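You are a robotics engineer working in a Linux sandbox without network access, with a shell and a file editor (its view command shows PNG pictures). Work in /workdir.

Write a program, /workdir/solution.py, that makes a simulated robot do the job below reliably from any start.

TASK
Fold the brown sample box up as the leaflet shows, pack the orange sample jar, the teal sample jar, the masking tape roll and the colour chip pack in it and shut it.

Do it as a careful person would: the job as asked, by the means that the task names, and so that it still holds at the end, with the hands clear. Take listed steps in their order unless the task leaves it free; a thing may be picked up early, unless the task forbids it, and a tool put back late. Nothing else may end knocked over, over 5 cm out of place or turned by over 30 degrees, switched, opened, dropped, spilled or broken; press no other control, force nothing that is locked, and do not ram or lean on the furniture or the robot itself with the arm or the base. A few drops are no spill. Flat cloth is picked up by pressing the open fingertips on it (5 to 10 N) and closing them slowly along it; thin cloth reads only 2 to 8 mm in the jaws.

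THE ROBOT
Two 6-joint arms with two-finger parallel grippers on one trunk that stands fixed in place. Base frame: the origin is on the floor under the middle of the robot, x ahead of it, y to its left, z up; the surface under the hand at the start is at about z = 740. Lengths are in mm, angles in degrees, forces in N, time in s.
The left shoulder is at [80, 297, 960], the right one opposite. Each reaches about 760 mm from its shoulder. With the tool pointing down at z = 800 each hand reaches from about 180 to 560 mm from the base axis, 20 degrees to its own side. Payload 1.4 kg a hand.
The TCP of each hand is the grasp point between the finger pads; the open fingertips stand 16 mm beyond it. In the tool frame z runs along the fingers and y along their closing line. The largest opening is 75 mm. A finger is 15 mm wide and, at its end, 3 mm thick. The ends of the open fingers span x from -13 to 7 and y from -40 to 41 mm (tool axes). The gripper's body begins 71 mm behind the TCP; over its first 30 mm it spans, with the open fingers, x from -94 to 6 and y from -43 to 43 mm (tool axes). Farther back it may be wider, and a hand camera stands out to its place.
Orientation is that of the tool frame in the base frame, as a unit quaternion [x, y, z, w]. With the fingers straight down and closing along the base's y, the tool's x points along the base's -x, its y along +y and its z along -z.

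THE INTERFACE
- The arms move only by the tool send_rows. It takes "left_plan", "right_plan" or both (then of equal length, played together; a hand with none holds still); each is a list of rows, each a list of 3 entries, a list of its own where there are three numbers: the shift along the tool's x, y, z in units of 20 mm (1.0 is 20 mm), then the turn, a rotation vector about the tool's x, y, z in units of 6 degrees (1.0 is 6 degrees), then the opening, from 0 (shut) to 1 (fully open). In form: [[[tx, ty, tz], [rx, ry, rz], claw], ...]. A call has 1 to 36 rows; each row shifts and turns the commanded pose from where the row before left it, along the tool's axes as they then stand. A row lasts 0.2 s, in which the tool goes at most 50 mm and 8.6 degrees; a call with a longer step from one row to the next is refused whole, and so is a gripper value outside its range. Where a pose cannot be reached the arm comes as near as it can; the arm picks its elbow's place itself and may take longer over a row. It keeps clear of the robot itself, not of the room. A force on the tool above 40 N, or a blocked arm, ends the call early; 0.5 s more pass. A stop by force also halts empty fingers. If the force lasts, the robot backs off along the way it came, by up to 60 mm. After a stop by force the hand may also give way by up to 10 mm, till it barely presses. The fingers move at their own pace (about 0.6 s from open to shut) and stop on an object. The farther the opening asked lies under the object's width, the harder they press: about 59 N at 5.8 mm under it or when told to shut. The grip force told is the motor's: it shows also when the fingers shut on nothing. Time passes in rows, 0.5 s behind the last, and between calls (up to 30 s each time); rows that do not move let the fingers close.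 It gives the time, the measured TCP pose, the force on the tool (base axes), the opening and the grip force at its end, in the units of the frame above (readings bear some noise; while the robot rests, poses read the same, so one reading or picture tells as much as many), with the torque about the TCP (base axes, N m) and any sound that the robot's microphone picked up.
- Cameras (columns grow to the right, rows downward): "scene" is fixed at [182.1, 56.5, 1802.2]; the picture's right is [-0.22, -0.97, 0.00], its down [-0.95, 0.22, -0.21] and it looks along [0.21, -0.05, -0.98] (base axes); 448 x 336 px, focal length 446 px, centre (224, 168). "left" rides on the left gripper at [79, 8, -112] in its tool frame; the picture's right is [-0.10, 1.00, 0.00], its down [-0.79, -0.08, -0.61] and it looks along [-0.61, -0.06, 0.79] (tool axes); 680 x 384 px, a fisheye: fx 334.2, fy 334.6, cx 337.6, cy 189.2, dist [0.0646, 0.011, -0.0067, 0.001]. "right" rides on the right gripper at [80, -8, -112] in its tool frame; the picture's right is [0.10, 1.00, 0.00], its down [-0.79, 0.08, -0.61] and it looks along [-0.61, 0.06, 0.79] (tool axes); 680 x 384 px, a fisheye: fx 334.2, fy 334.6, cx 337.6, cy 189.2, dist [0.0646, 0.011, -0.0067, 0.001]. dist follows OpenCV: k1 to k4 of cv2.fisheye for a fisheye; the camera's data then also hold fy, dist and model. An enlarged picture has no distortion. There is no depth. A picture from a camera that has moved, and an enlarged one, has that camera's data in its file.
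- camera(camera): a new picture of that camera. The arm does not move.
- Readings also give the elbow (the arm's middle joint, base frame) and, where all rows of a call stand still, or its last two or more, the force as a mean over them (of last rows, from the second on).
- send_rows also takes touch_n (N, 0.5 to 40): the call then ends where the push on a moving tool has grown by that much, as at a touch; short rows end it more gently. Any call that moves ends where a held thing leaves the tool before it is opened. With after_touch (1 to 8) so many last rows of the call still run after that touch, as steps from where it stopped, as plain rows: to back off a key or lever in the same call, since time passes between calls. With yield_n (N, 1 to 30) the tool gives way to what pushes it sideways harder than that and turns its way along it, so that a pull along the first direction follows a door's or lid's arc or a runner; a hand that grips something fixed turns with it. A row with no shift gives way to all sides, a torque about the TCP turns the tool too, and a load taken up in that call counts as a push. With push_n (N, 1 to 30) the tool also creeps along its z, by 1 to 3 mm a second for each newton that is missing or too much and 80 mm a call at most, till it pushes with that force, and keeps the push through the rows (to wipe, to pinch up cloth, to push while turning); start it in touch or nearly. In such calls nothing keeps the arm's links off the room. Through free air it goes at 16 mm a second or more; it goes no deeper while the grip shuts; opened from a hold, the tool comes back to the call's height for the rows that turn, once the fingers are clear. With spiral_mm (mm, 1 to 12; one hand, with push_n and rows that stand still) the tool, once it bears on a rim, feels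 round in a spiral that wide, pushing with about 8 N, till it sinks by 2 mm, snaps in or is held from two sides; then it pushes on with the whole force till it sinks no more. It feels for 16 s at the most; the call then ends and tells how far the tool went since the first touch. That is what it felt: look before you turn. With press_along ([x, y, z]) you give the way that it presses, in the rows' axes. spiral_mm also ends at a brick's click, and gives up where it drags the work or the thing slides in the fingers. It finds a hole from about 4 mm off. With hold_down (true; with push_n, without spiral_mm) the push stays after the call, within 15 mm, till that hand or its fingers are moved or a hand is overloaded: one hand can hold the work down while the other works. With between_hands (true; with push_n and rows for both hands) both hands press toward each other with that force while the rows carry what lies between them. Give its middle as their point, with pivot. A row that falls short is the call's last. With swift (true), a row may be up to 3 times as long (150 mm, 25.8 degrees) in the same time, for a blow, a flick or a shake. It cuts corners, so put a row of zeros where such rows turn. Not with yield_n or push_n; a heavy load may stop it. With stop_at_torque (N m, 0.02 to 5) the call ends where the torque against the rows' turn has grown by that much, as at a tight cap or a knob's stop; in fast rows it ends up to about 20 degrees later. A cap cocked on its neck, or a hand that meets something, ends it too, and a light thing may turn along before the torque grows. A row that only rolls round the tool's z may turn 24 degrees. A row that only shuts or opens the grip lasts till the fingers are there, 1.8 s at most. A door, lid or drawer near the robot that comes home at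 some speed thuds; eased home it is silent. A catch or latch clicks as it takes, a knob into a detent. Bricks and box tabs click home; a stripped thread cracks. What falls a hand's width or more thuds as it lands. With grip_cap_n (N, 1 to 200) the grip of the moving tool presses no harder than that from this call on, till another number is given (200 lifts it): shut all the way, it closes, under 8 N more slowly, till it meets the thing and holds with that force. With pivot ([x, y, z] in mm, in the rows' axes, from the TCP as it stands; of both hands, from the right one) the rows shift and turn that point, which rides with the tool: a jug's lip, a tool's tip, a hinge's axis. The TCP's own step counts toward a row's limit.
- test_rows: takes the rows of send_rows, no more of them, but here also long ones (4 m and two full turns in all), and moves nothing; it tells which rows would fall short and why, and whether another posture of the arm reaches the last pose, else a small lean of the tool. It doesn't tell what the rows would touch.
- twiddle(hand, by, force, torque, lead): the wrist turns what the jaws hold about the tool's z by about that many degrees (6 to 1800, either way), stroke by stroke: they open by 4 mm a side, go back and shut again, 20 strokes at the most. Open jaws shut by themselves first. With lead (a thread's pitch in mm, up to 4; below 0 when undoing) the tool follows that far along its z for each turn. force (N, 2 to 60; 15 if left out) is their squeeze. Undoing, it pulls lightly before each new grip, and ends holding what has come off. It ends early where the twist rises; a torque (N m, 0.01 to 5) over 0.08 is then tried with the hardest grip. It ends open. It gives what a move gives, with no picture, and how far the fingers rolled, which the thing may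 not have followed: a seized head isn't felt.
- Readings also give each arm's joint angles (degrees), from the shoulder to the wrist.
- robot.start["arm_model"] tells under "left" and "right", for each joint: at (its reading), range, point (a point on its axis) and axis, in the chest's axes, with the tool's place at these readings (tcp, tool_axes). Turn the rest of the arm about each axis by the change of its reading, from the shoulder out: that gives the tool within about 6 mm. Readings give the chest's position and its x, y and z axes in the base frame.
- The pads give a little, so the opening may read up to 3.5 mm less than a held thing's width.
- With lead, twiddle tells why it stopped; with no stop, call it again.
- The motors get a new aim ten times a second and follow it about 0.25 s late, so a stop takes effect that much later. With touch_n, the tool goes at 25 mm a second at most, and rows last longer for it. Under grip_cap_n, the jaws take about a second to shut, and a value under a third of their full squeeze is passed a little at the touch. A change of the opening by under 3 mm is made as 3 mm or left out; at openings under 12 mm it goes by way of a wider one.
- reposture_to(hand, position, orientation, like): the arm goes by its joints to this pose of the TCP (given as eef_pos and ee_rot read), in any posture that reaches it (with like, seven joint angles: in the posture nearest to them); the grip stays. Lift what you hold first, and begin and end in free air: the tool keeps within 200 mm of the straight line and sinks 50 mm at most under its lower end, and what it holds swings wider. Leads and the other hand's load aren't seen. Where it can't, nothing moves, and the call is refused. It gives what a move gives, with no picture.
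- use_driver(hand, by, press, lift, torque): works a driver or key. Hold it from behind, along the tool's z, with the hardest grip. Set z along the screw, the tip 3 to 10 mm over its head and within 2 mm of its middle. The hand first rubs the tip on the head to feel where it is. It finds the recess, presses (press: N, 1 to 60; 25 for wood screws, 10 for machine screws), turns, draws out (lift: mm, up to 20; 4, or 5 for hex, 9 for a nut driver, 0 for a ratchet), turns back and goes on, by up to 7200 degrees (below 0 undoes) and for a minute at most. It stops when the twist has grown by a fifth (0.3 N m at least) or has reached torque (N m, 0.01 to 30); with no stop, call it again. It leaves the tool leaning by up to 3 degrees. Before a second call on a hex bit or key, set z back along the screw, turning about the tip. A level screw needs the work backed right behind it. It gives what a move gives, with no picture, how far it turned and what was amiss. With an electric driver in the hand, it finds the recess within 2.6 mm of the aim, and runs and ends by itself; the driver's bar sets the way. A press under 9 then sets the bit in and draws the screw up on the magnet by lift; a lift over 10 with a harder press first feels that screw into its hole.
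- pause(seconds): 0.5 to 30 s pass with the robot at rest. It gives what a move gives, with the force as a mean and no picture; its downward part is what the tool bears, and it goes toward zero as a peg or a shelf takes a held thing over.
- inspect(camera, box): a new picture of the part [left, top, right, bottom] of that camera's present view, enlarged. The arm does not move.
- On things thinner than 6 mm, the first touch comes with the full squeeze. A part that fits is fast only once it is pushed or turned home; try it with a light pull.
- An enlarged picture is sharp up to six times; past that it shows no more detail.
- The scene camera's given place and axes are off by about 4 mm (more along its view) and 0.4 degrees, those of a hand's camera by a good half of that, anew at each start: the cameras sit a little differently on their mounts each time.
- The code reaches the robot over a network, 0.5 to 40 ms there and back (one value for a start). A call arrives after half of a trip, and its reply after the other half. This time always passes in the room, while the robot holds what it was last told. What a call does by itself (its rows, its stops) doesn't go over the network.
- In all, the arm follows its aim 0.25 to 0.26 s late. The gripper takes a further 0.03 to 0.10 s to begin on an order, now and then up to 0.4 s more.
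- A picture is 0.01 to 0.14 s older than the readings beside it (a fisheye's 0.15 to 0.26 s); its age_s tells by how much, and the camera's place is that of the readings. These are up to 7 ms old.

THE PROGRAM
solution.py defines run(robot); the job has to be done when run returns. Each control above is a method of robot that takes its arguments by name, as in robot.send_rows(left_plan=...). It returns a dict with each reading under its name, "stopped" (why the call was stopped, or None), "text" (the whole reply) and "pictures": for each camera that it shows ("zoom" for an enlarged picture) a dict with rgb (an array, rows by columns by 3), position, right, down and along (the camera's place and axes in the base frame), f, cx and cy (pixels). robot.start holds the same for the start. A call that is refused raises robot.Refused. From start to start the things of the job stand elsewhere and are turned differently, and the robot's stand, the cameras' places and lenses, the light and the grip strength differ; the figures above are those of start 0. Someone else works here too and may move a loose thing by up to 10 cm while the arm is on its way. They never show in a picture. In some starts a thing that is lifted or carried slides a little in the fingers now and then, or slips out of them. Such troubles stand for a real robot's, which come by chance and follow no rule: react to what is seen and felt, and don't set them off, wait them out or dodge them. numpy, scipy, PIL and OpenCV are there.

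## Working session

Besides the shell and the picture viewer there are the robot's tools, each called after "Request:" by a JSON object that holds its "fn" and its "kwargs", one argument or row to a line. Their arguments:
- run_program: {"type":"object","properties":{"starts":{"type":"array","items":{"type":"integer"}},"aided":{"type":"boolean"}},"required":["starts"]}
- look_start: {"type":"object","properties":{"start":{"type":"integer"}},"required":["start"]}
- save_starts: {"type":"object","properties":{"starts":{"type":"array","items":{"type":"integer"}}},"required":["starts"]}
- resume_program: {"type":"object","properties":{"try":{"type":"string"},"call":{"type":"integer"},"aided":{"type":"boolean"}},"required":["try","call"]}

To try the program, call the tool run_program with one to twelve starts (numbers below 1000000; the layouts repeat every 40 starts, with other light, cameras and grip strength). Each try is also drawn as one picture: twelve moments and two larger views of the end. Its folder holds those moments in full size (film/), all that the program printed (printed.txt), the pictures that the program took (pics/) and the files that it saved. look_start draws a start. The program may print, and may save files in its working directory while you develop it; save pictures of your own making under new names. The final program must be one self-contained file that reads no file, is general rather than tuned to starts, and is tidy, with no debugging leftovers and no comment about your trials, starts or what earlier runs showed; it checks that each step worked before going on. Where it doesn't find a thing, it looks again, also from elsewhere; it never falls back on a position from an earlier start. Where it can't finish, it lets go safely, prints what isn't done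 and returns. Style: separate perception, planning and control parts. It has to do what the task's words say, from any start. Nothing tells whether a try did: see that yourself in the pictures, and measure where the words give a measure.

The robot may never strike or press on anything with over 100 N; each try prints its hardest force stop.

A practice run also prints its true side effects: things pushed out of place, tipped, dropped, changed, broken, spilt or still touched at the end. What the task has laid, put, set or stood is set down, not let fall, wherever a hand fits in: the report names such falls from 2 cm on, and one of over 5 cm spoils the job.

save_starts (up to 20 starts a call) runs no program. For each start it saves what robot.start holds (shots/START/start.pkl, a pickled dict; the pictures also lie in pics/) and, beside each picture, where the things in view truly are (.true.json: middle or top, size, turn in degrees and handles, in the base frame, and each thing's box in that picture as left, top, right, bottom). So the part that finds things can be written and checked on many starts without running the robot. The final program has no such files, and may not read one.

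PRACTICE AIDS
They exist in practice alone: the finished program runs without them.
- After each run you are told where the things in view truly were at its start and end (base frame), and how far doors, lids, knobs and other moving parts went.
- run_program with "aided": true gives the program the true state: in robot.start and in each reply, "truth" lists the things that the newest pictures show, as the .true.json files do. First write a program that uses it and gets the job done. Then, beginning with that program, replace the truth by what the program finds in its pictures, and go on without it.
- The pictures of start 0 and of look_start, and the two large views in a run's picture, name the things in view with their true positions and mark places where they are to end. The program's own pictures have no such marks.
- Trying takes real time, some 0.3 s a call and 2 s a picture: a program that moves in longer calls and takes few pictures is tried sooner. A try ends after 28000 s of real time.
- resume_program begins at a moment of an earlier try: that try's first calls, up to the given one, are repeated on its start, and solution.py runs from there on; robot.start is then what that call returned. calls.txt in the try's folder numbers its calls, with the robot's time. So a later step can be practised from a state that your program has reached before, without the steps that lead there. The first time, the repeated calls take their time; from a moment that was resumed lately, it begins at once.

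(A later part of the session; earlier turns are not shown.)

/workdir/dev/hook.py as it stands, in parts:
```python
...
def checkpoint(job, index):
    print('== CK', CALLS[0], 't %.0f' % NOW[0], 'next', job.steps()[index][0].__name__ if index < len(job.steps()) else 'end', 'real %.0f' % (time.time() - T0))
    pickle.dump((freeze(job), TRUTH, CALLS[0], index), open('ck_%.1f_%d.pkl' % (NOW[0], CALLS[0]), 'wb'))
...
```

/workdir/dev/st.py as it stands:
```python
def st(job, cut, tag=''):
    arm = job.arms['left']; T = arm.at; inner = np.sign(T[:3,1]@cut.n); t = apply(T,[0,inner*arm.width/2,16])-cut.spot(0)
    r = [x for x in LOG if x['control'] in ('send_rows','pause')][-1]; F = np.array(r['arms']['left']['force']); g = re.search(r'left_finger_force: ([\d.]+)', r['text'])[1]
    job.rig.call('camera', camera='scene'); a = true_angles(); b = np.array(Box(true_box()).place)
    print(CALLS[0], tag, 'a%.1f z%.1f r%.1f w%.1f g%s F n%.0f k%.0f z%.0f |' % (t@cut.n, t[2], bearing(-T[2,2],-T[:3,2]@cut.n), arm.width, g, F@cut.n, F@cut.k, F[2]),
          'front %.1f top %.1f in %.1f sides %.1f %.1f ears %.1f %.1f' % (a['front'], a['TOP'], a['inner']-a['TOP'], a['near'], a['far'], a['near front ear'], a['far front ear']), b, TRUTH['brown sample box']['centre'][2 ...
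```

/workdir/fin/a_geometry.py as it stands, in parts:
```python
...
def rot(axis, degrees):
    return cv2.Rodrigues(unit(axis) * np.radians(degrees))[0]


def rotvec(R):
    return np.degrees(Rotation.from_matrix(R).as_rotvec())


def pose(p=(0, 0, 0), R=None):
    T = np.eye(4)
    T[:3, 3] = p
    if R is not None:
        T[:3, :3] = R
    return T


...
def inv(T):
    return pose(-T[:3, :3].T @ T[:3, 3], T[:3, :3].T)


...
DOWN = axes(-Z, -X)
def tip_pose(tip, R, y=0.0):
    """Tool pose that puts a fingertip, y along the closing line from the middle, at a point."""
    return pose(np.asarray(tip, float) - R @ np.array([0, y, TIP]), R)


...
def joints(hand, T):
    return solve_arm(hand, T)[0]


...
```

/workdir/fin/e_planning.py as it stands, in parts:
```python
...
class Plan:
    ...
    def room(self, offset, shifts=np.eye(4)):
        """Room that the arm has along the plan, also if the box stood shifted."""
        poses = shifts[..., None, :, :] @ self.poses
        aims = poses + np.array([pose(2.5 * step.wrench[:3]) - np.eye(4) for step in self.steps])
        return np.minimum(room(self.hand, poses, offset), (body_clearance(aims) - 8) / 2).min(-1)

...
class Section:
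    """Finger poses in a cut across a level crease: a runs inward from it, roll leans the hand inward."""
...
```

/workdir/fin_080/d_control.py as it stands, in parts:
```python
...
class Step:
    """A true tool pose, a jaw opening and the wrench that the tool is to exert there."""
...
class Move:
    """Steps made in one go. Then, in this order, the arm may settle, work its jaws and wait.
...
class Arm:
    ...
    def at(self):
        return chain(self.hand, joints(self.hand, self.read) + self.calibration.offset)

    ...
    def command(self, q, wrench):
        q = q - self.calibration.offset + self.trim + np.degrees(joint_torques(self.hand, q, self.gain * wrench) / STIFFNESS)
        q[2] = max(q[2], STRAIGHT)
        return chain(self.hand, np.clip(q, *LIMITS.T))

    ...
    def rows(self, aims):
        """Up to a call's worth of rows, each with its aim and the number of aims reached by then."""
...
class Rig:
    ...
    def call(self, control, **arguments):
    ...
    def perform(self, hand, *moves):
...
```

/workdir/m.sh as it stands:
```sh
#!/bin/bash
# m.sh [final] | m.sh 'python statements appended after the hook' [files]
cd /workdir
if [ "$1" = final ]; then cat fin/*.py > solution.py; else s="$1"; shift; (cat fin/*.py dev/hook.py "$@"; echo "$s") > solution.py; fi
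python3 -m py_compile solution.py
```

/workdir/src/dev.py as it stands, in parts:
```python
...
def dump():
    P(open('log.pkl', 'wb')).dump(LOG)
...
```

```bash
cd /workdir && ls runs/081_start2 && tail -40 runs/081_start2/dev.txt | cut -c1-220
```

```text
calls.txt
ck_852.0_422.pkl
dev.txt
film
film.png
fits.pkl
log.pkl
pics
printed.txt
solution.py
359  see 0.91  [ 411. -173.   18.] err [-5. -6.  0.] front 50/51 inner 23/21 nfe 86/86 ffe 86/86
360-373 carry [ 420. -170.    0.] room 31 cost 0 al 0.88/133 [2.1 2.9 0.1 0.3] 
376  see 0.93  [ 420. -171.   -1.] err [-5. -5. -1.] near 85/85 far 89/87
380  see 0.95  [ 419. -170.    0.] err [-6. -4.  0.] 
381-390 pin room 41 cost 0 al 0.88/196 [ 2.8 -0.7 -0.5 -1. ] 
395 0 a-91.5 z115.7 r-44.0 w56.0 g0.1 F n-1 k-3 z2 | front 50.7 top 1.4 in 19.6 sides 85.0 87.3 ears 85.8 86.3 [ 425. -166.    0.] 741.0
398 1 a-73.7 z68.2 r-45.2 w56.0 g0.0 F n-2 k-2 z2 | front 50.7 top 1.4 in 19.6 sides 85.0 87.3 ears 85.8 86.3 [ 425. -166.    0.] 741.0
400 2 a-43.8 z70.4 r-45.9 w56.0 g0.1 F n-3 k-2 z2 | front 56.2 top 1.4 in 19.6 sides 85.0 87.3 ears 85.8 86.3 [ 425. -166.    0.] 741.0
402 2 a-2.3 z77.0 r-46.5 w56.0 g0.0 F n-4 k-2 z2 | front 87.1 top 1.5 in 19.6 sides 84.6 87.0 ears 89.2 89.3 [ 425. -166.    0.] 741.0
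404 2 a37.3 z82.0 r-46.8 w56.0 g0.1 F n-6 k-2 z5 | front 90.9 top 22.5 in 39.3 sides 84.5 86.6 ears 96.4 102.8 [ 425. -166.    0.] 741.0
406 3 a37.1 z65.0 r-32.1 w42.3 g0.5 F n-8 k-3 z6 | front 91.0 top 39.5 in 45.2 sides 84.4 86.6 ears 98.6 107.2 [ 425. -167.    0.] 741.0
   !! 407 stopped in row 4 (left hand): the held thing left the tool
410 3 a29.7 z54.3 r-17.5 w28.6 g3.7 F n-9 k-3 z9 | front 90.8 top 54.3 in 52.9 sides 84.4 86.8 ears 95.4 100.7 [ 425. -167.    0.] 741.0
412 3 a25.4 z46.9 r-2.5 w22.7 g4.9 F n-8 k-4 z9 | front 90.6 top 50.4 in 81.6 sides 85.1 87.4 ears 93.2 95.4 [ 425. -167.    0.] 741.0
414 4 a16.9 z45.2 r-1.4 w15.1 g13.7 F n0 k-1 z12 | front 90.5 top 47.3 in 104.1 sides 86.0 87.5 ears 91.7 92.2 [ 425. -167.    0.] 741.0
417 5 a11.9 z43.2 r-0.9 w9.8 g9.1 F n-1 k-1 z13 | front 90.5 top 49.6 in 120.6 sides 87.4 87.5 ears 90.0 90.0 [ 425. -167.    0.] 741.0
390-417 roll_over room 13 cost 0 al 0.90/133 [-0.2  1.3 -1.5 -0.9] 
421 free a12.5 z42.0 r-1.1 w10.1 g6.8 F n-2 k0 z11 | front 90.5 top 50.1 in 120.6 sides 87.6 87.6 ears 90.0 90.0 [ 425. -168.    0.] 741.0
== CK 422 t 852 next fold_front real 846
```

```bash
cd /workdir && cat fin/d_control.py && cat dev/hook.py
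```

```text
# ---------------------------------------------------------------- control

STIFFNESS = np.array([80, 80, 80, 20, 10, 10.0])
FRICTION = np.array([0.18, 1.1, 0.6, 0.55, 0.6, 0.6])
STRAIGHT = 17.0
EMPTY = 12.0


class Stopped(Failure):
    """An arm met something that it should not have."""


class Dropped(Failure):
    """A thing slipped out of the fingers."""


class Step:
    """A true tool pose, a jaw opening and the wrench that the tool is to exert there."""

    def __init__(self, T, jaws=None, force=(0, 0, 0), at=None, moment=(0, 0, 0), dwell=0):
        lever = np.zeros(3) if at is None else at - T[:3, 3]
        self.T, self.jaws, self.dwell = T, jaws, dwell
        self.presses = at if force[2] < -5 else None
        self.wrench = np.r_[force, np.cross(lever, force) + moment]


class Move:
    """Steps made in one go. Then, in this order, the arm may settle, work its jaws and wait.

    A gauged move compares the force felt with the one meant, and makes up for the arm's give till it stops pressing.
    A jerky move is one in which pressing fingertips slide; if that trips the force limit, it is made once more.
    """

    def __init__(self, *steps, stride=25, turn=5, lead=1.0, settle=0, jaws=None, grip=200, wait=0, gauged=False, jerky=False):
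        self.steps = [step if isinstance(step, Step) else Step(step) for step in steps]
        self.stride, self.turn, self.lead, self.gauged, self.jerky = stride, turn, lead, gauged, jerky
        self.settle, self.jaws, self.grip, self.wait = settle, jaws, grip, wait


class Arm:
    """Turns true tool poses into rows for one soft arm: its aim leads the goal by the joints' give and friction."""

    def __init__(self, hand, start):
        self.hand = hand
        self.update(start)
        self.calibration = Calibration(hand, inv(self.read) @ View(start['pictures'][hand]).T)
        self.view = self.calibration.correct(start['pictures'][hand], OPEN)
        self.jaws, self.adrift, self.load = min(self.width, OPEN), False, None
        self.resync()

    def update(self, reply):
        get = lambda key: reply[f'{self.hand}_{key}']
        self.read = pose(get('eef_pos'), Rotation.from_quat(get('ee_rot')).as_matrix())
        self.width, self.force, self.posture = get('width'), np.array(get('ft_force')), list(get('joint angles'))

    def resync(self):
        self.aim, self.goal, self.trim, self.gain = self.read, Step(self.at), np.zeros(6), 1.0

    @property
    def at(self):
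        return chain(self.hand, joints(self.hand, self.read) + self.calibration.offset)

    def room(self, T):
        return room(self.hand, T, self.calibration.offset)

    def command(self, q, wrench):
        q = q - self.calibration.offset + self.trim + np.degrees(joint_torques(self.hand, q, self.gain * wrench) / STIFFNESS)
        q[2] = max(q[2], STRAIGHT)
        return chain(self.hand, np.clip(q, *LIMITS.T))

    def aims(self, move):
        aims, last = [], joints(self.hand, self.goal.T)
        for step in move.steps:
            self.jaws = self.jaws if step.jaws is None else float(np.clip(step.jaws, 0, OPEN))
            far, angle = gap(self.goal.T, step.T)
            push = np.linalg.norm(step.wrench[:3] - self.goal.wrench[:3])
            count = int(np.ceil(max(far / move.stride, angle / move.turn, push / 5, 0.1)))
            shares = np.arange(1, count + 1) / count
            if move.settle and step is move.steps[-1] and far > 12:
                shares = np.r_[shares * (far - 9), far - 6, far - 3, far] / far
            for s in shares:
                q = joints(self.hand, blend(self.goal.T, step.T, s))
                self.trim = np.clip(self.trim + 3 * (q - last), -move.lead * FRICTION, move.lead * FRICTION)
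                aims.append((self.command(q, (1 - s) * self.goal.wrench + s * step.wrench), self.jaws))
                last = q
            aims += aims[-1:] * step.dwell
            self.goal, self.gain = step, self.gain if step.wrench.any() else 1.0
        return aims

    def correction(self):
        """Aims that overcome the friction which keeps the joints short of the goal."""
        q = joints(self.hand, self.goal.T)
        error = q - joints(self.hand, self.at)
        held = joints(self.hand, self.aim) - joints(self.hand, self.read)
        way = np.sign(error)
        self.trim = np.where(abs(error) > 0.08, way * np.maximum(0.85 * FRICTION, way * held), 0.5 * held)
        return [(self.command(q, self.goal.wrench), self.jaws)] * 2

    def rows(self, aims):
        """Up to a call's worth of rows, each with its aim and the number of aims reached by then."""
        rows, last = [], self.aim
        for index, (T, jaws) in enumerate(aims):
            far, angle = gap(last, T)
            count, first = int(np.ceil(max(far / 48, angle / 8.3, 0.1))), last
            for s in np.arange(1, count + 1) / count:
                aim = blend(first, T, s)
                D, last = inv(last) @ aim, aim
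                row = [(D[:3, 3] / 20).tolist(), (rotvec(D[:3, :3]) / 6).tolist(), jaws / OPEN]
                rows.append((row, aim, index + int(s == 1)))
        return rows[:36]


class Rig:
    """Both arms, the cameras and the microphone."""

    def __init__(self, robot):
        self.robot, self.clicks = robot, 0
        self.arms = {hand: Arm(hand, robot.start) for hand in SIDE}

    def call(self, control, **arguments):
        try:
            reply = getattr(self.robot, control)(**arguments)
        except self.robot.Refused as refusal:
            for arm in self.arms.values():
                arm.goal = Step(arm.at)
            raise Stopped(f'{control} was refused: {refusal}')
        if 'left_eef_pos' in reply:
            for arm in self.arms.values():
                arm.update(reply)
        self.clicks += sum(line.count('click') for line in reply['text'].split('\n') if line.startswith('heard'))
        return reply

    def send(self, arm, aims, **options):
        """Plays aims. A stop takes both arms' aims back to where they are; a change in the grip is no reason to end."""
        other = next(other for other in self.arms.values() if other is not arm)
        while aims:
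            rows, targets, done = zip(*arm.rows(aims))
            reply = self.call('send_rows', **{arm.hand + '_plan': list(rows)}, **options)
            stopped = reply['stopped'] or ('would meet' in reply['text'] and 'it would have met the robot') or ''
            arm.adrift |= bool(stopped) or 'out of reach' in reply['text']
            eased_grip = 'held thing left' in stopped
            if arm.load and eased_grip:
                self.call('pause', seconds=2)
            dropped = arm.load and arm.width < EMPTY
            if dropped or stopped and not eased_grip:
                arm.resync()
            else:
                arm.aim = arm.read if stopped else targets[-1]
            if reply['stopped']:
                self.restore(other, keep=eased_grip or f'({other.hand} hand)' not in reply['text'])
            if dropped:
                thing, arm.load = arm.load, None
                raise Dropped(f'the {thing.name} slipped out of the fingers')
            if stopped and not eased_grip:
                raise Stopped(f'the {arm.hand} arm was stopped: {stopped}')
            row = re.search(r'stopped in row (\d+)', reply['text'])
            aims = aims[min(done[int(row[1]) - 1 if row else -1], len(aims) - 1) if stopped else done[-1]:]

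    def restore(self, arm, keep):
        """After the other arm's stop, an arm that was holding the box presses again."""
        pressing, arm.aim, arm.adrift = arm.aim, arm.read, True
        if keep and arm.goal.wrench.any():
            self.send(arm, [(blend(arm.read, pressing, 0.5), arm.jaws), (pressing, arm.jaws)])
        else:
            arm.resync()

    def make(self, arm, move):
        self.send(arm, arm.aims(move))
        for _ in range(3 if move.settle else 0):
            if gap(arm.at, arm.goal.T)[0] > move.settle:
                self.send(arm, arm.correction())
        if move.gauged:
            meant = arm.goal.wrench[:3]
            arm.gain = np.clip(arm.gain * (meant @ meant) / max(-arm.force @ meant, 1), 0.9, 1.5)
        if move.jaws is not None:
            arm.jaws, arm.load = float(move.jaws), None
            self.send(arm, [(arm.aim, arm.jaws)], grip_cap_n=move.grip)
        if move.wait:
            self.call('pause', seconds=move.wait)

    def perform(self, hand, *moves):
        for move in moves:
            try:
                self.make(self.arms[hand], move)
            except Stopped:
                if not move.jerky:
                    raise
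                self.make(self.arms[hand], move)

    def anchor(self, hand):
        """In free air: gives the arm a known aim again after it fell short of one."""
        arm = self.arms[hand]
        if arm.adrift:
            T = arm.read
            self.call('reposture_to', hand=hand, position=T[:3, 3].tolist(), like=arm.posture,
                      orientation=Rotation.from_matrix(T[:3, :3]).as_quat().tolist())
            arm.resync()
            arm.aim, arm.adrift = T, False

    def look(self, camera):
        """A view taken once the arms have come to rest, without what they hide."""
        self.call('pause', seconds=0.9)
        picture, own = self.call('camera', camera=camera)['pictures'][camera], self.arms.get(camera)
        view = own.calibration.correct(picture, own.width) if own else View(picture)
        for arm in self.arms.values():
            if arm.load:
                view.hide(apply(arm.at, [[0, 0, 8]]), 0.65 * arm.load.length)
            if arm is not own:
                elbow, wrist = linkage(arm.hand, joints(arm.hand, arm.at))[1][2:4]
                view.hide(hand_points(arm.at, arm.width), 11)
                view.hide(np.linspace(elbow, wrist, 10), 40)
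        return view


# ======================= DEV HOOK (not part of the final program)
import pickle, glob, os, time, traceback
np.set_printoptions(precision=1, suppress=True, linewidth=220)
import builtins
def print(*a):
    line = ' '.join(str(x) for x in a)
    open('dev.txt', 'a').write(line + '\n')
    if LOUD or line.startswith(('FAILED', 'Traceback', 'NO CHECK', 'Stopped')): builtins.print(line)
LOUD = False
TRUTH = {}; CALLS = [0]; LOG = []; NOW = [0.0]; CUR = {}; FITS = []
_NAMES = {'right side': 'near', 'left side': 'far', 'front wall': 'front', 'wall top': 'top', 'inner wall': 'inner', 'back wall': 'back', 'lid': 'lid', 'tuck flap': 'flap'}
def myname(n): return _NAMES.get(n) or n.replace('right', 'near').replace('left', 'far').replace('lid wing', 'wing').replace('lid ', '')
def short(n): return ''.join(w[0] for w in n.split()) if ' ' in n else n
def true_angles(fresh=False):
    a = {myname(n): t['now'] for n, t in TRUTH.items() if 'now' in t and (not fresh or t['call'] == CALLS[0])}
    if 'inner' in a: a['TOP'] = a.pop('top', 0); a['inner'] += a['TOP']
    return a
def peek(label=''):
    job = CUR['job']; r = job.rig.call('camera', camera='scene')
    print(CALLS[0], 'peek', label, ' '.join('%s %.0f' % (short(n), a) for n, a in true_angles().items() if abs(a) > 2.5 and 'back ear' not in n), np.array(Box(true_box()).place).round())
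def true_box():
    b = TRUTH['brown sample box']; return box_pose(*b['centre'][:2], b['yaw'] - 180)
_call = Rig.call
def call(self, control, **a):
    CALLS[0] += 1
    r = _call(self, control, **a)
    NOW[0] = r.get('t', NOW[0])
    for t in r.get('truth', []):
        o = TRUTH.get(t['name'])
        if o and 'shirt' not in t['name'] and 'box' not in t['name'] and control == 'camera' and np.linalg.norm(np.subtract(o['centre'], t['centre'])) > 2.5: print('   **', CALLS[0], t['name'], o['centre'], t['centre'], t.get('tilt'))
    for t in r.get('truth', []): TRUTH[t['name'].replace('brown sample box ', '')] = dict(t, call=CALLS[0])
    if control in ('send_rows', 'reposture_to', 'pause'):
        for line in r['text'].split('\n'):
            if not line.startswith(('t:', 'left_', 'right_', 'chest', 'left joints', 'right joints', 'stops so far', 'force')) and line.strip():
                print('   !!', CALLS[0], line[:170].replace('; the commanded pose is now the measured one', ''))
    LOG.append(dict(n=CALLS[0], control=control, t=NOW[0], text=r['text'], arms={h: dict(at=x.at, goal=x.goal.T, wrench=x.goal.wrench, width=x.width, aim=x.aim, read=x.read, force=r.get(h + '_ft_force')) for h, x in self.arms.items()}))
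    return r
Rig.call = call
def freeze(o):
    if isinstance(o, dict): return {k: freeze(v) for k, v in o.items()}
    if isinstance(o, list): return [freeze(v) for v in o]
    if type(o).__name__ in globals() and hasattr(o, '__dict__') and not isinstance(o, type):
        return ('@', type(o).__name__, id(o), {k: freeze(v) for k, v in o.__dict__.items() if k != 'robot'})
    return o
def thaw(o, robot, seen):
    if isinstance(o, dict): return {k: thaw(v, robot, seen) for k, v in o.items()}
    if isinstance(o, list): return [thaw(v, robot, seen) for v in o]
    if isinstance(o, tuple) and len(o) == 4 and isinstance(o[0], str) and o[0] == '@':
        if o[2] not in seen:
            c = globals()[o[1]]; x = seen[o[2]] = c.__new__(c); x.__dict__.update(thaw(o[3], robot, seen))
            if o[1] == 'Rig': x.robot = robot
        return seen[o[2]]
    return o
def checkpoint(job, index):
    print('== CK', CALLS[0], 't %.0f' % NOW[0], 'next', job.steps()[index][0].__name__ if index < len(job.steps()) else 'end', 'real %.0f' % (time.time() - T0))
    pickle.dump((freeze(job), TRUTH, CALLS[0], index), open('ck_%.1f_%d.pkl' % (NOW[0], CALLS[0]), 'wb'))
_look = Rig.look
def look(self, hand):
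    v = _look(self, hand); CUR['view'] = v; CUR['n'] = CALLS[0]
    return v
Rig.look = look
def remember(kind, args, fit=None):
    v = CUR['view']
    FITS.append(dict(kind=kind, n=CUR['n'], view=freeze(v) if not FITS or FITS[-1]['n'] != CUR['n'] else None, args=freeze(list(args)), fit=freeze(fit), truth=(true_box(), true_angles()) if 'brown sample box' in TRUTH else None))
def errs(box):
    if 'brown sample box' not in TRUTH: return np.array(box.place)
    return np.array(box.place) - Box(true_box()).place
_locate = Sight.locate
def locate(self, box, loose, ranges, earlier=()):
    fit = _locate(self, box, loose, ranges, earlier); tr = true_angles(); remember('locate', (box, list(loose), dict(ranges)), fit)
    print(CALLS[0], ' see' + '+' * len(earlier), '%.2f' % fit.share(), '' if fit.firm else 'WEAK', np.array(fit.box.place).round(), 'err', errs(fit.box).round(),
          ' '.join('%s %.0f/%.0f' % (short(n), fit.box.angles[n], tr.get(n, np.nan)) + '?' * int(fit.spread(n) > 3 or fit.share(n) < 0.5) for n in loose))
    return fit
Sight.locate = locate
_flat = Sight.locate_flat
def flat(self, box, wide):
    fit = _flat(self, box, wide); remember('flat', (box, wide), fit)
    E = inv(box.B) @ fit.box.B
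    if fit.share() < 0.7 or VERBOSE: print(CALLS[0], ' flat' + 'W' * wide, '%.2f' % fit.share(), 'miss', E[:3, 3], rotvec(E[:3, :3]), 'sd', np.sqrt(np.diag(fit.covariance))[:6])
    return fit
Sight.locate_flat = flat
_refine = Sight.refine
def refine(self, box, loose=(), spread=LEVEL, **k):
    fit = _refine(self, box, loose, spread, **k)
    if spread is MEASURED:
        remember('align', (box,), fit); E = inv(box.B) @ fit.box.B
        CUR['align'] = 'al %.2f/%d %s' % (fit.share(), len(fit.found), np.r_[E[:3, 3], rotvec(E[:3, :3])[2]])
        if fit.share() <= 0.55: print(CALLS[0], CUR['align'])
    return fit
Sight.refine = refine
_cal = Job.calibrate
def cal(self, hand, *a):
    r = _cal(self, hand, *a); c = self.arms[hand].calibration
    print(CALLS[0], 'cal', hand, len(c.samples), c.numbers, 'err', errs(self.box)); return r
Job.calibrate = cal
_act = Job.act
def act(self, planner, *a):
    n = CALLS[0]; r = _act(self, planner, *a); p = CUR['plan']
    print('%d-%d' % (n, CALLS[0]), planner.__name__[5:], *[np.array(Box(x).place).round() if isinstance(x, np.ndarray) and x.shape == (4, 4) else x for x in a if not hasattr(x, '__dict__') and not isinstance(x, list)], 'room %.0f cost %.0f' % (p.room(self.arms[p.hand].calibration.offset), p.cost + 2 * p.shortfall), CUR.get('align'), '' if r else 'STOPPED')
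    return r
Job.act = act
_notice = Job.notice
_seek = seek_thing
def seek_thing(view, thing, box, middle, reach):
    m, T = _seek(view, thing, box, middle, reach); t = TRUTH.get(thing.name)
    remember('thing', (thing, box, middle, reach), (m, T))
    print(CALLS[0], ' thing', thing.name[:6], '%.2f' % m, T[:2, 3].round(), t and T[:2, 3] - t['centre'][:2], t and t.get('tilt'), 'uv', apply(inv(box.B), T[:3, 3])[:2].round())
    return m, T
_carry_out = Job.carry_out
def carry_out(self, plan):
    r = _carry_out(self, plan)
    if plan.things: print(CALLS[0], ' did', plan.hand, 'rating %.0f' % self.rating(plan), 'tilt %.0f' % np.degrees(np.arccos(-plan.poses[0][2, 2])), 'w', self.arms[plan.hand].width)
    return r
Job.carry_out = carry_out
_watch = Job.watch_wedge
def watch(self):
    r = _watch(self); t = Box(true_box(), {k: x for k, x in true_angles().items() if k in HINGES}) if 'brown sample box' in TRUTH else self.box
    print('     flap', self.box.flap_tip()[1:], 'true', t.flap_tip()[1:], 'L', r, 'back %.0f' % t.angles['back'])
    return r
Job.watch_wedge = watch
_fail = Failure.__init__
def fail(self, text):
    _fail(self, text)
    if type(self) is not Stopped: print(CALLS[0], 'RAISED', text)
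Failure.__init__ = fail
_stand = Job.stand
def stand(self, forecast, name, *a):
    n = CALLS[0]; _stand(self, forecast, name, *a)
    if CALLS[0] > n and 'index' in CUR: self.rig.call('pause', seconds=0.5); checkpoint(self, CUR['index'])
Job.stand = stand
_best = Job.best
def best(self, plans):
    CUR['plan'] = _best(self, plans); return CUR['plan']
Job.best = best
_table = Table.__init__
def table(self, views):
    pickle.dump(freeze(views), open('table.pkl', 'wb'))
    _table(self, views); t = TRUTH.get('picking tray')
    print('table edge', self.edge, 'right', self.right, 'tray', self.tray.mean(0), np.linalg.norm(self.tray[1:3] - self.tray[:2], axis=1), t and t['centre'])
Table.__init__ = table
VERBOSE = False; STOP = None; T0 = time.time(); EXTRA = None
def run(robot):
    first = 0
    if robot.start['t'] > 1:
        files = [f for f in glob.glob('/workdir/runs/*/ck_%.1f_*.pkl' % robot.start['t'])]
        for f in sorted(files, key=os.path.getmtime)[::-1]:
            o, t, n, first = pickle.load(open(f, 'rb')); job = thaw(o, robot, {})
            if np.linalg.norm(job.arms['right'].read[:3, 3] - robot.start['right_eef_pos']) + np.linalg.norm(job.arms['left'].read[:3, 3] - robot.start['left_eef_pos']) < 3: break
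        else: print('NO CHECKPOINT', robot.start['t'], files); return
        TRUTH.update(t); CALLS[0] = n
        for a in job.arms.values(): a.__dict__.setdefault('gain', 1.0)
        job.box.__dict__.setdefault('swings', ())
        if not hasattr(job.arms['left'].calibration, 'browns'):
            d = pickle.load(open(os.path.dirname(f) + '/browns.pkl', 'rb')); first = min(first, 3); job.scene.brown = None
            for h, a in job.arms.items(): a.calibration.browns = [d[h]]; a.view.brown = None
    else:
        job = Job(robot)
        for t in robot.start.get('truth', []): TRUTH[t['name'].replace('brown sample box ', '')] = dict(t, call=0)
    CUR['job'] = job
    try:
        if EXTRA: return EXTRA(job)
        for index, (step, name) in list(enumerate(job.steps()))[first:]:
            if step.__name__ == STOP: break
            CUR['index'] = index
            job.attempt(step); job.rig.call('pause', seconds=0.5); checkpoint(job, index + 1)
    except Failure as e: print('FAILED in', step.__name__ if not EXTRA else 'extra', e)
    except Exception: print(traceback.format_exc()[-1200:])
    finally:
        try:
            if not EXTRA and STOP is None: job.let_go()
        finally:
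            pickle.dump(LOG, open('log.pkl', 'wb')); pickle.dump(FITS, open('fits.pkl', 'wb'))
```

View /workdir/runs/081_start2/film.png

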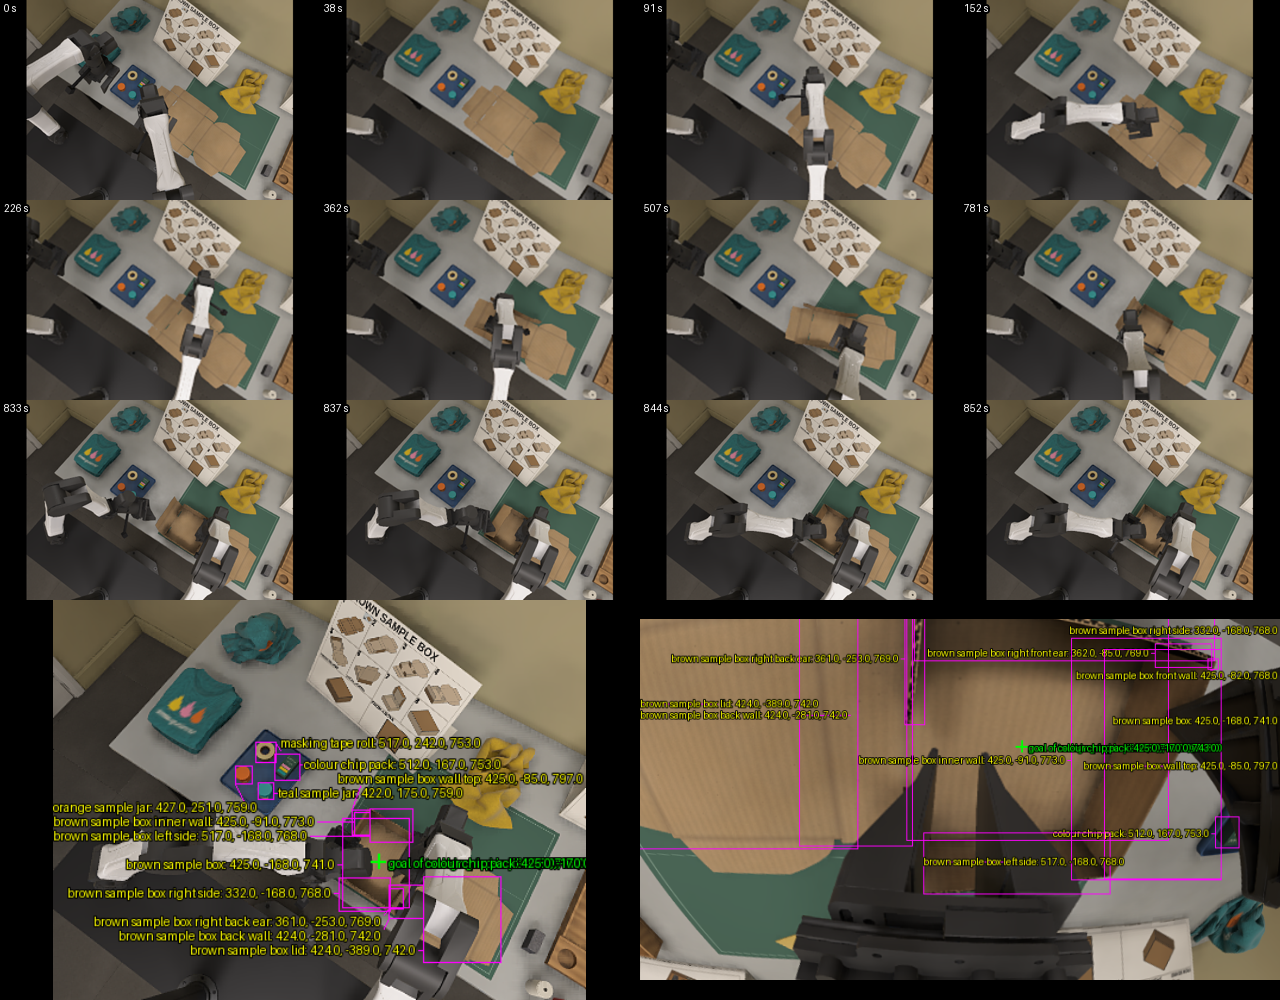

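```bash
cd /workdir && sed -n 120,199p fin/a_geometry.py && diff <(sed -n '/^def plan_roll_over/,/^# ----/p' fin_080/e_planning.py) /dev/null | cut -c3- | head -60
```

```text
    yaw = np.arctan2(aside, ahead)
    radial = lambda v: np.cos(yaw) * v[0] + np.sin(yaw) * v[1]
    pitch = np.arctan2(radial(z), z[2]) % (2 * np.pi)
    swing = np.arccos(np.clip(s * (np.sin(yaw) * z[0] - np.cos(yaw) * z[1]), -1, 1))
    square = lambda v: np.cos(pitch) * radial(v) - np.sin(pitch) * v[2]
    roll = s * np.arctan2(square(y), square(x))
    r, h = np.hypot(ahead, aside) - 20 - 74 * np.sin(pitch), up - 74 * np.cos(pitch)
    a, b, crank = 264.0, np.hypot(60, 245), np.arctan2(60, 245)
    d = np.hypot(r, h)
    bend = np.arccos(np.clip((d * d - a * a - b * b) / (2 * a * b), -1, 1))
    shoulder = np.arctan2(r, h) - np.arctan2(b * np.sin(bend), a + b * np.cos(bend))
    elbow = bend + crank
    return np.degrees(np.stack([-s * yaw, shoulder, elbow, pitch - shoulder - elbow, swing, roll], -1)), a + b - d


def joints(hand, T):
    return solve_arm(hand, T)[0]


def linkage(hand, q):
    """Tool pose for six joint angles, with a point on each joint's axis and that axis."""
    s = SIDE[hand]
    rest = np.array([[60, 300 * s, 960], [80, 300 * s, 960], [80, 300 * s, 1224], [20, 300 * s, 1469],
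                     [20, 300 * s, 1543], [20, 300 * s, 1543]], float)
    T, points, directions = np.eye(4), [], []
    for point, axis, angle in zip(rest, (-s * Z, Y, Y, Y, -s * X, Y), q):
        points.append(apply(T, point))
        directions.append(T[:3, :3] @ axis)
        T = T @ about(point, axis, angle)
    return T @ pose([64, 133.7 * s, 1543], axes(-s * Y, X)), np.array(points), np.array(directions)


def chain(hand, q):
    return linkage(hand, q)[0]


def joint_torques(hand, q, wrench):
    """Torques (N m) with which the tool exerts a force (N) and a moment about the TCP (N mm)."""
    T, points, directions = linkage(hand, q)
    return ((np.cross(T[:3, 3] - points, wrench[:3]) + wrench[3:]) * directions).sum(1) / 1000


BALLS = np.array([[-15, 0, -13, 1], [87, 0, -121, 1], [-41, 0, -68, 1], [-44, 0, -166, 1.0]])
RADII = np.array([53, 27, 79, 36])


def body_clearance(T):
    """Distance of the hand, as balls round its fingers, camera, body and wrist, from the platform and the arms' columns."""
    x, y, z = np.moveaxis(T[..., :3, :] @ BALLS.T, -2, 0)
    platform = np.hypot(np.maximum(x - PLATFORM, 0), np.maximum(z - 847, 0)) - RADII
    column = np.hypot(x - 84, abs(y) - 300) - RADII - 25
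    return np.minimum(platform[..., :3].min(-1), column[..., 1::2].min(-1))


def hands_apart(A, B):
    return (np.linalg.norm((BALLS @ A.T)[:, None] - BALLS @ B.T, axis=-1) - RADII - RADII[:, None]).min()


def room(hand, T, offset=0):
    """How far tool poses lie inside what the arm can do; negative where it cannot take them."""
    q, stretch = solve_arm(hand, T)
    free = np.minimum(q - offset - LIMITS[:, 0], LIMITS[:, 1] - q + offset).min(-1)
    return np.minimum(np.minimum(stretch, free), (body_clearance(T) - 8) / 2)


def hand_shape():
    """Points on one finger, with y from its pad, and on the hand's body and camera."""
    finger = [(x, y, TIP - s) for s in range(8, 81, 8) for y in (0, min(3 + 0.3 * s, 24))
              for x in np.linspace(np.interp(s, (0, 20, 40, 54, 64, 70), (-6, -23, -40, -58, -78, -98)), 7, 3 + s // 10)]
    block = lambda *spans: list(itertools.product(*(np.linspace(a, b, int((b - a) / 18) + 2) for a, b in spans)))
    body = block((-96, 6), (-43, 43), (-88, -66)) + block((-73, -15), (-29, 29), (-200, -100))
    return np.array(finger), np.array(body + block((72, 100), (-20, 20), (-138, -107)))


FINGER, BODY = hand_shape()


def hand_points(T, width):
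    finger = FINGER + [0, width / 2, 0]
    return apply(T, np.r_[finger, finger * [1, -1, 1], BODY])
30d0
def plan_roll_over(box):
    """The outer finger stands the front wall up while the inner one rolls the top and the inner wall over the ears.

    Wedged on the ridge, the hand bends the narrow top fully; then it closes the wall and strokes the tabs into their slots.
    """
    for cut, cost in front_cuts(box):
        move = lambda *points, **options: Move(*(astride(cut, *point) for point in points), stride=8, turn=4, **options)
        yield Plan('left', box, [
            Move(astride(cut, -85, 120, -45, 40)), Move(astride(cut, -70, 55, -45, 40), settle=1.5),
            move((-43, 55, -45, 40, 1), (-8, 64, -45, 40, 4), (4, 68, -45, 40, 9, -5)),
            move((14, 64, -36, 34, 9, -12)), move((18, 54, -29, 24, 5, -12)), move((20, 42, -27, 24, 4, -14)),
            *(move((21, 30, -27, 24, 4, -press), lead=0, wait=wait) for press, wait in ((18, 0), (22, 0), (26, 8))),
            move((21, 28, -20, 25, 2, -6), (22, 26, 0, 25)), move((14, 24, 0, 16)), move((8.5, 22, 0, 9.2, 0, -2), wait=1),
            *(move((8.5, 18, 0, 9.2, 0, -press), lead=0) for press in (9, 15, 21, 0)),
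            move((15, 20, 0, 26), lead=0), Move(astride(cut, 17, 72, 0, 26), astride(cut, -15, 90, -5, 26))],
            branch('front') + ['base', *EARS[:2]], cost, DOUBLED)


def plan_lock(box):
    """The shut right hand presses on top of the doubled wall until its tabs click into the base."""
    ridge = box.at(0, 81.5, 56)
    for camera, yaw, roll in itertools.product((90, -90), (0, 25, -25), (0, 12, 24)):
        T = tip_pose(ridge, box.B[:3, :3] @ rot(Y, -roll) @ rot(Z, camera + yaw) @ DOWN)
        yield Plan('right', box, [
            Move(Step(pose(45 * Z) @ T, 0)), Move(pose(4 * Z) @ T, settle=1),
            *(Move(Step(T, 0, -force * Z, ridge), lead=0) for force in (14, 22, 29, 35)),
            Move(T, pose(45 * Z) @ T)], branch('front') + list(EARS[:2]), abs(yaw) / 10 + roll / 10, DOUBLED)


# ---------------------------------------------------------------- planning: the lid
```

```bash
cd /workdir && cat > dev/x.py <<'EOF'
def EXTRA(job):
    box = job.cutbox; cut = Section(box, 'front', -57, -1, 20); at = functools.partial(astride, box, 33)
    for m in (Move(at(15, 22, 0, 18, 0, 8), lead=0), Move(at(15, 20, 0, 18, 0, 12), lead=0), Move(at(11.5, 22, 0, 13, 0, 3), lead=0), Move(at(8, 22, 0, 9.2, 0, 5), lead=0, wait=1)):
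        job.rig.perform('left', m); st(job, cut)
    arm = job.arms['right']; L = job.arms['left']; out = []
    for u, yaw, roll, pitch, force in itertools.product((50, 70, 84), (90, 120, 150, -90, 0), (0, 15, 30), (0, 15), (0, 30)):
        ridge = box.at(u, 81, 56)
        T = tip_pose(ridge, box.B[:3, :3] @ rot(X, roll) @ rot(Y, -pitch) @ rot(Z, yaw) @ DOWN)
        if arm.room(T) < 0: continue
        A = arm.command(joints('right', T), Step(T, 0, -force * Z, ridge).wrench)
        way = [pose(-120 * Y + 60 * Z) @ arm.aim, pose(-150 * Y + 60 * Z) @ A, A]; rows = []; last = arm.aim
        for P in way:
            D = inv(last) @ P; last = P; rows.append([(D[:3, 3] / 20).tolist(), (rotvec(D[:3, :3]) / 6).tolist(), 0])
        text = job.rig.robot.test_rows(right_plan=rows)['text']; CALLS[0] += 1
        out.append((u, yaw, roll, pitch, force, A, L.aim, L.read, text, arm.room(T)))
    pickle.dump(out, open('probe.pkl', 'wb'))
    job.rig.call('pause', seconds=0.5); checkpoint(job, 3)
EOF
./m.sh "STOP='none'" dev/st.py dev/x.py
```

```text
(no output)
```

Request:
{"fn": "resume_program", "kwargs": {
  "try": "081_start2",
  "call": 422,
  "aided": true
}}

```text
start 2: the program ran to its end; ended at 862 s after 176 calls; force stops 0; side effects: sample box is still touched; sample box front is still touched; sample box inner is still touched; picture: runs/082_start2/film.png
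truly, at the start (base frame, mm): brown sample box middle [454.0, -108.0, 741.0], turned 174.0 degrees; orange sample jar middle [427.0, 251.0, 759.0], turned -94.0 degrees; brown sample box inside top [453.0, -110.0, 743.0], turned 174.0 degrees; teal sample jar middle [422.0, 175.0, 759.0], turned -94.0 degrees; masking tape roll middle [517.0, 242.0, 753.0], turned 176.0 degrees; colour chip pack middle [512.0, 167.0, 753.0], turned -94.0 degrees; brown sample box right side middle [336.0, -95.0, 741.0], turned to 0.0 degrees (shut 90.0, open 0.0); brown sample box right front ear middle [348.0, 16.0, 741.0], turned to -0.0 degrees (shut 90.0, open 0.0); brown sample box right back ear middle [324.0, -207.0, 741.0], turned to 0.0 degrees (shut 90.0, open 0.0); picking tray middle [473.0, 209.0, 747.0], turned -94.0 degrees; brown sample box front wall middle [466.0, 5.0, 741.0], turned to -0.0 degrees (shut 90.0, open 0.0); brown sample box wall top middle [469.0, 34.0, 741.0], turned to -0.0 degrees (shut 90.0, open 0.0); brown sample box inner wall middle [472.0, 64.0, 741.0], turned to -0.0 degrees (shut 90.0, open 0.0); brown sample box back wall middle [442.0, -221.0, 741.0], turned to -0.0 degrees (shut 90.0, open 0.0); brown sample box right lid wing middle [323.0, -320.0, 741.0], turned to 0.0 degrees (shut 90.0, open 0.0); folded teal t-shirt middle [514.0, 478.0, 792.0], turned -90.0 degrees
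truly, at the end (base frame, mm): brown sample box middle [415.0, -162.0, 742.0], turned 179.0 degrees; orange sample jar middle [427.0, 251.0, 759.0], turned -94.0 degrees; brown sample box inside top [415.0, -164.0, 743.0], turned 179.0 degrees; teal sample jar middle [422.0, 175.0, 759.0], turned -94.0 degrees; masking tape roll middle [517.0, 242.0, 753.0], turned 176.0 degrees; colour chip pack middle [512.0, 167.0, 753.0], turned -94.0 degrees; brown sample box right front ear middle [354.0, -77.0, 769.0], turned to 90.0 degrees (shut 90.0, open 0.0); brown sample box front wall middle [417.0, -76.0, 768.0], turned to 90.5 degrees (shut 90.0, open 0.0); brown sample box inner wall middle [417.0, -82.0, 772.0], turned to 119.6 degrees (shut 90.0, open 0.0); brown sample box wall top middle [417.0, -79.0, 796.0], turned to 59.9 degrees (shut 90.0, open 0.0); brown sample box right back ear middle [349.0, -246.0, 769.0], turned to 86.5 degrees (shut 90.0, open 0.0); brown sample box right side middle [322.0, -160.0, 768.0], turned to 87.9 degrees (shut 90.0, open 0.0); brown sample box back wall middle [412.0, -275.0, 741.0], turned to 0.0 degrees (shut 90.0, open 0.0); brown sample box left front ear middle [480.0, -80.0, 769.0], turned to 90.0 degrees (shut 90.0, open 0.0); brown sample box left side middle [507.0, -164.0, 768.0], turned to 87.9 degrees (shut 90.0, open 0.0); brown sample box lid middle [409.0, -383.0, 741.0], turned to 0.0 degrees (shut 90.0, open 0.0)
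truly, parts that move: brown sample box right side turns from 90 (shut) to 0 (open) degrees: 0 at the start, 0 to 87.9 on the way, 87.9 at the end; brown sample box right front ear turns from 90 (shut) to 0 (open) degrees: -0 at the start, -0 to 98.6 on the way, 90 at the end; brown sample box right back ear turns from 90 (shut) to 0 (open) degrees: 0 at the start, 0 to 87 on the way, 86.5 at the end; brown sample box front wall turns from 90 (shut) to 0 (open) degrees: -0 at the start, -0 to 91 on the way, 90.5 at the end; brown sample box wall top turns from 90 (shut) to 0 (open) degrees: -0 at the start, -0 to 59.9 on the way, 59.9 at the end; brown sample box inner wall turns from 90 (shut) to 0 (open) degrees: -0 at the start, -0 to 121.8 on the way, 119.6 at the end; brown sample box back wall turns from 90 (shut) to 0 (open) degrees: -0 at the start, -0.1 to 0.2 on the way, 0 at the end; brown sample box right lid wing turns from 90 (shut) to 0 (open) degrees: 0 at the start, 0 to 0.4 on the way, 0.4 at the end
```

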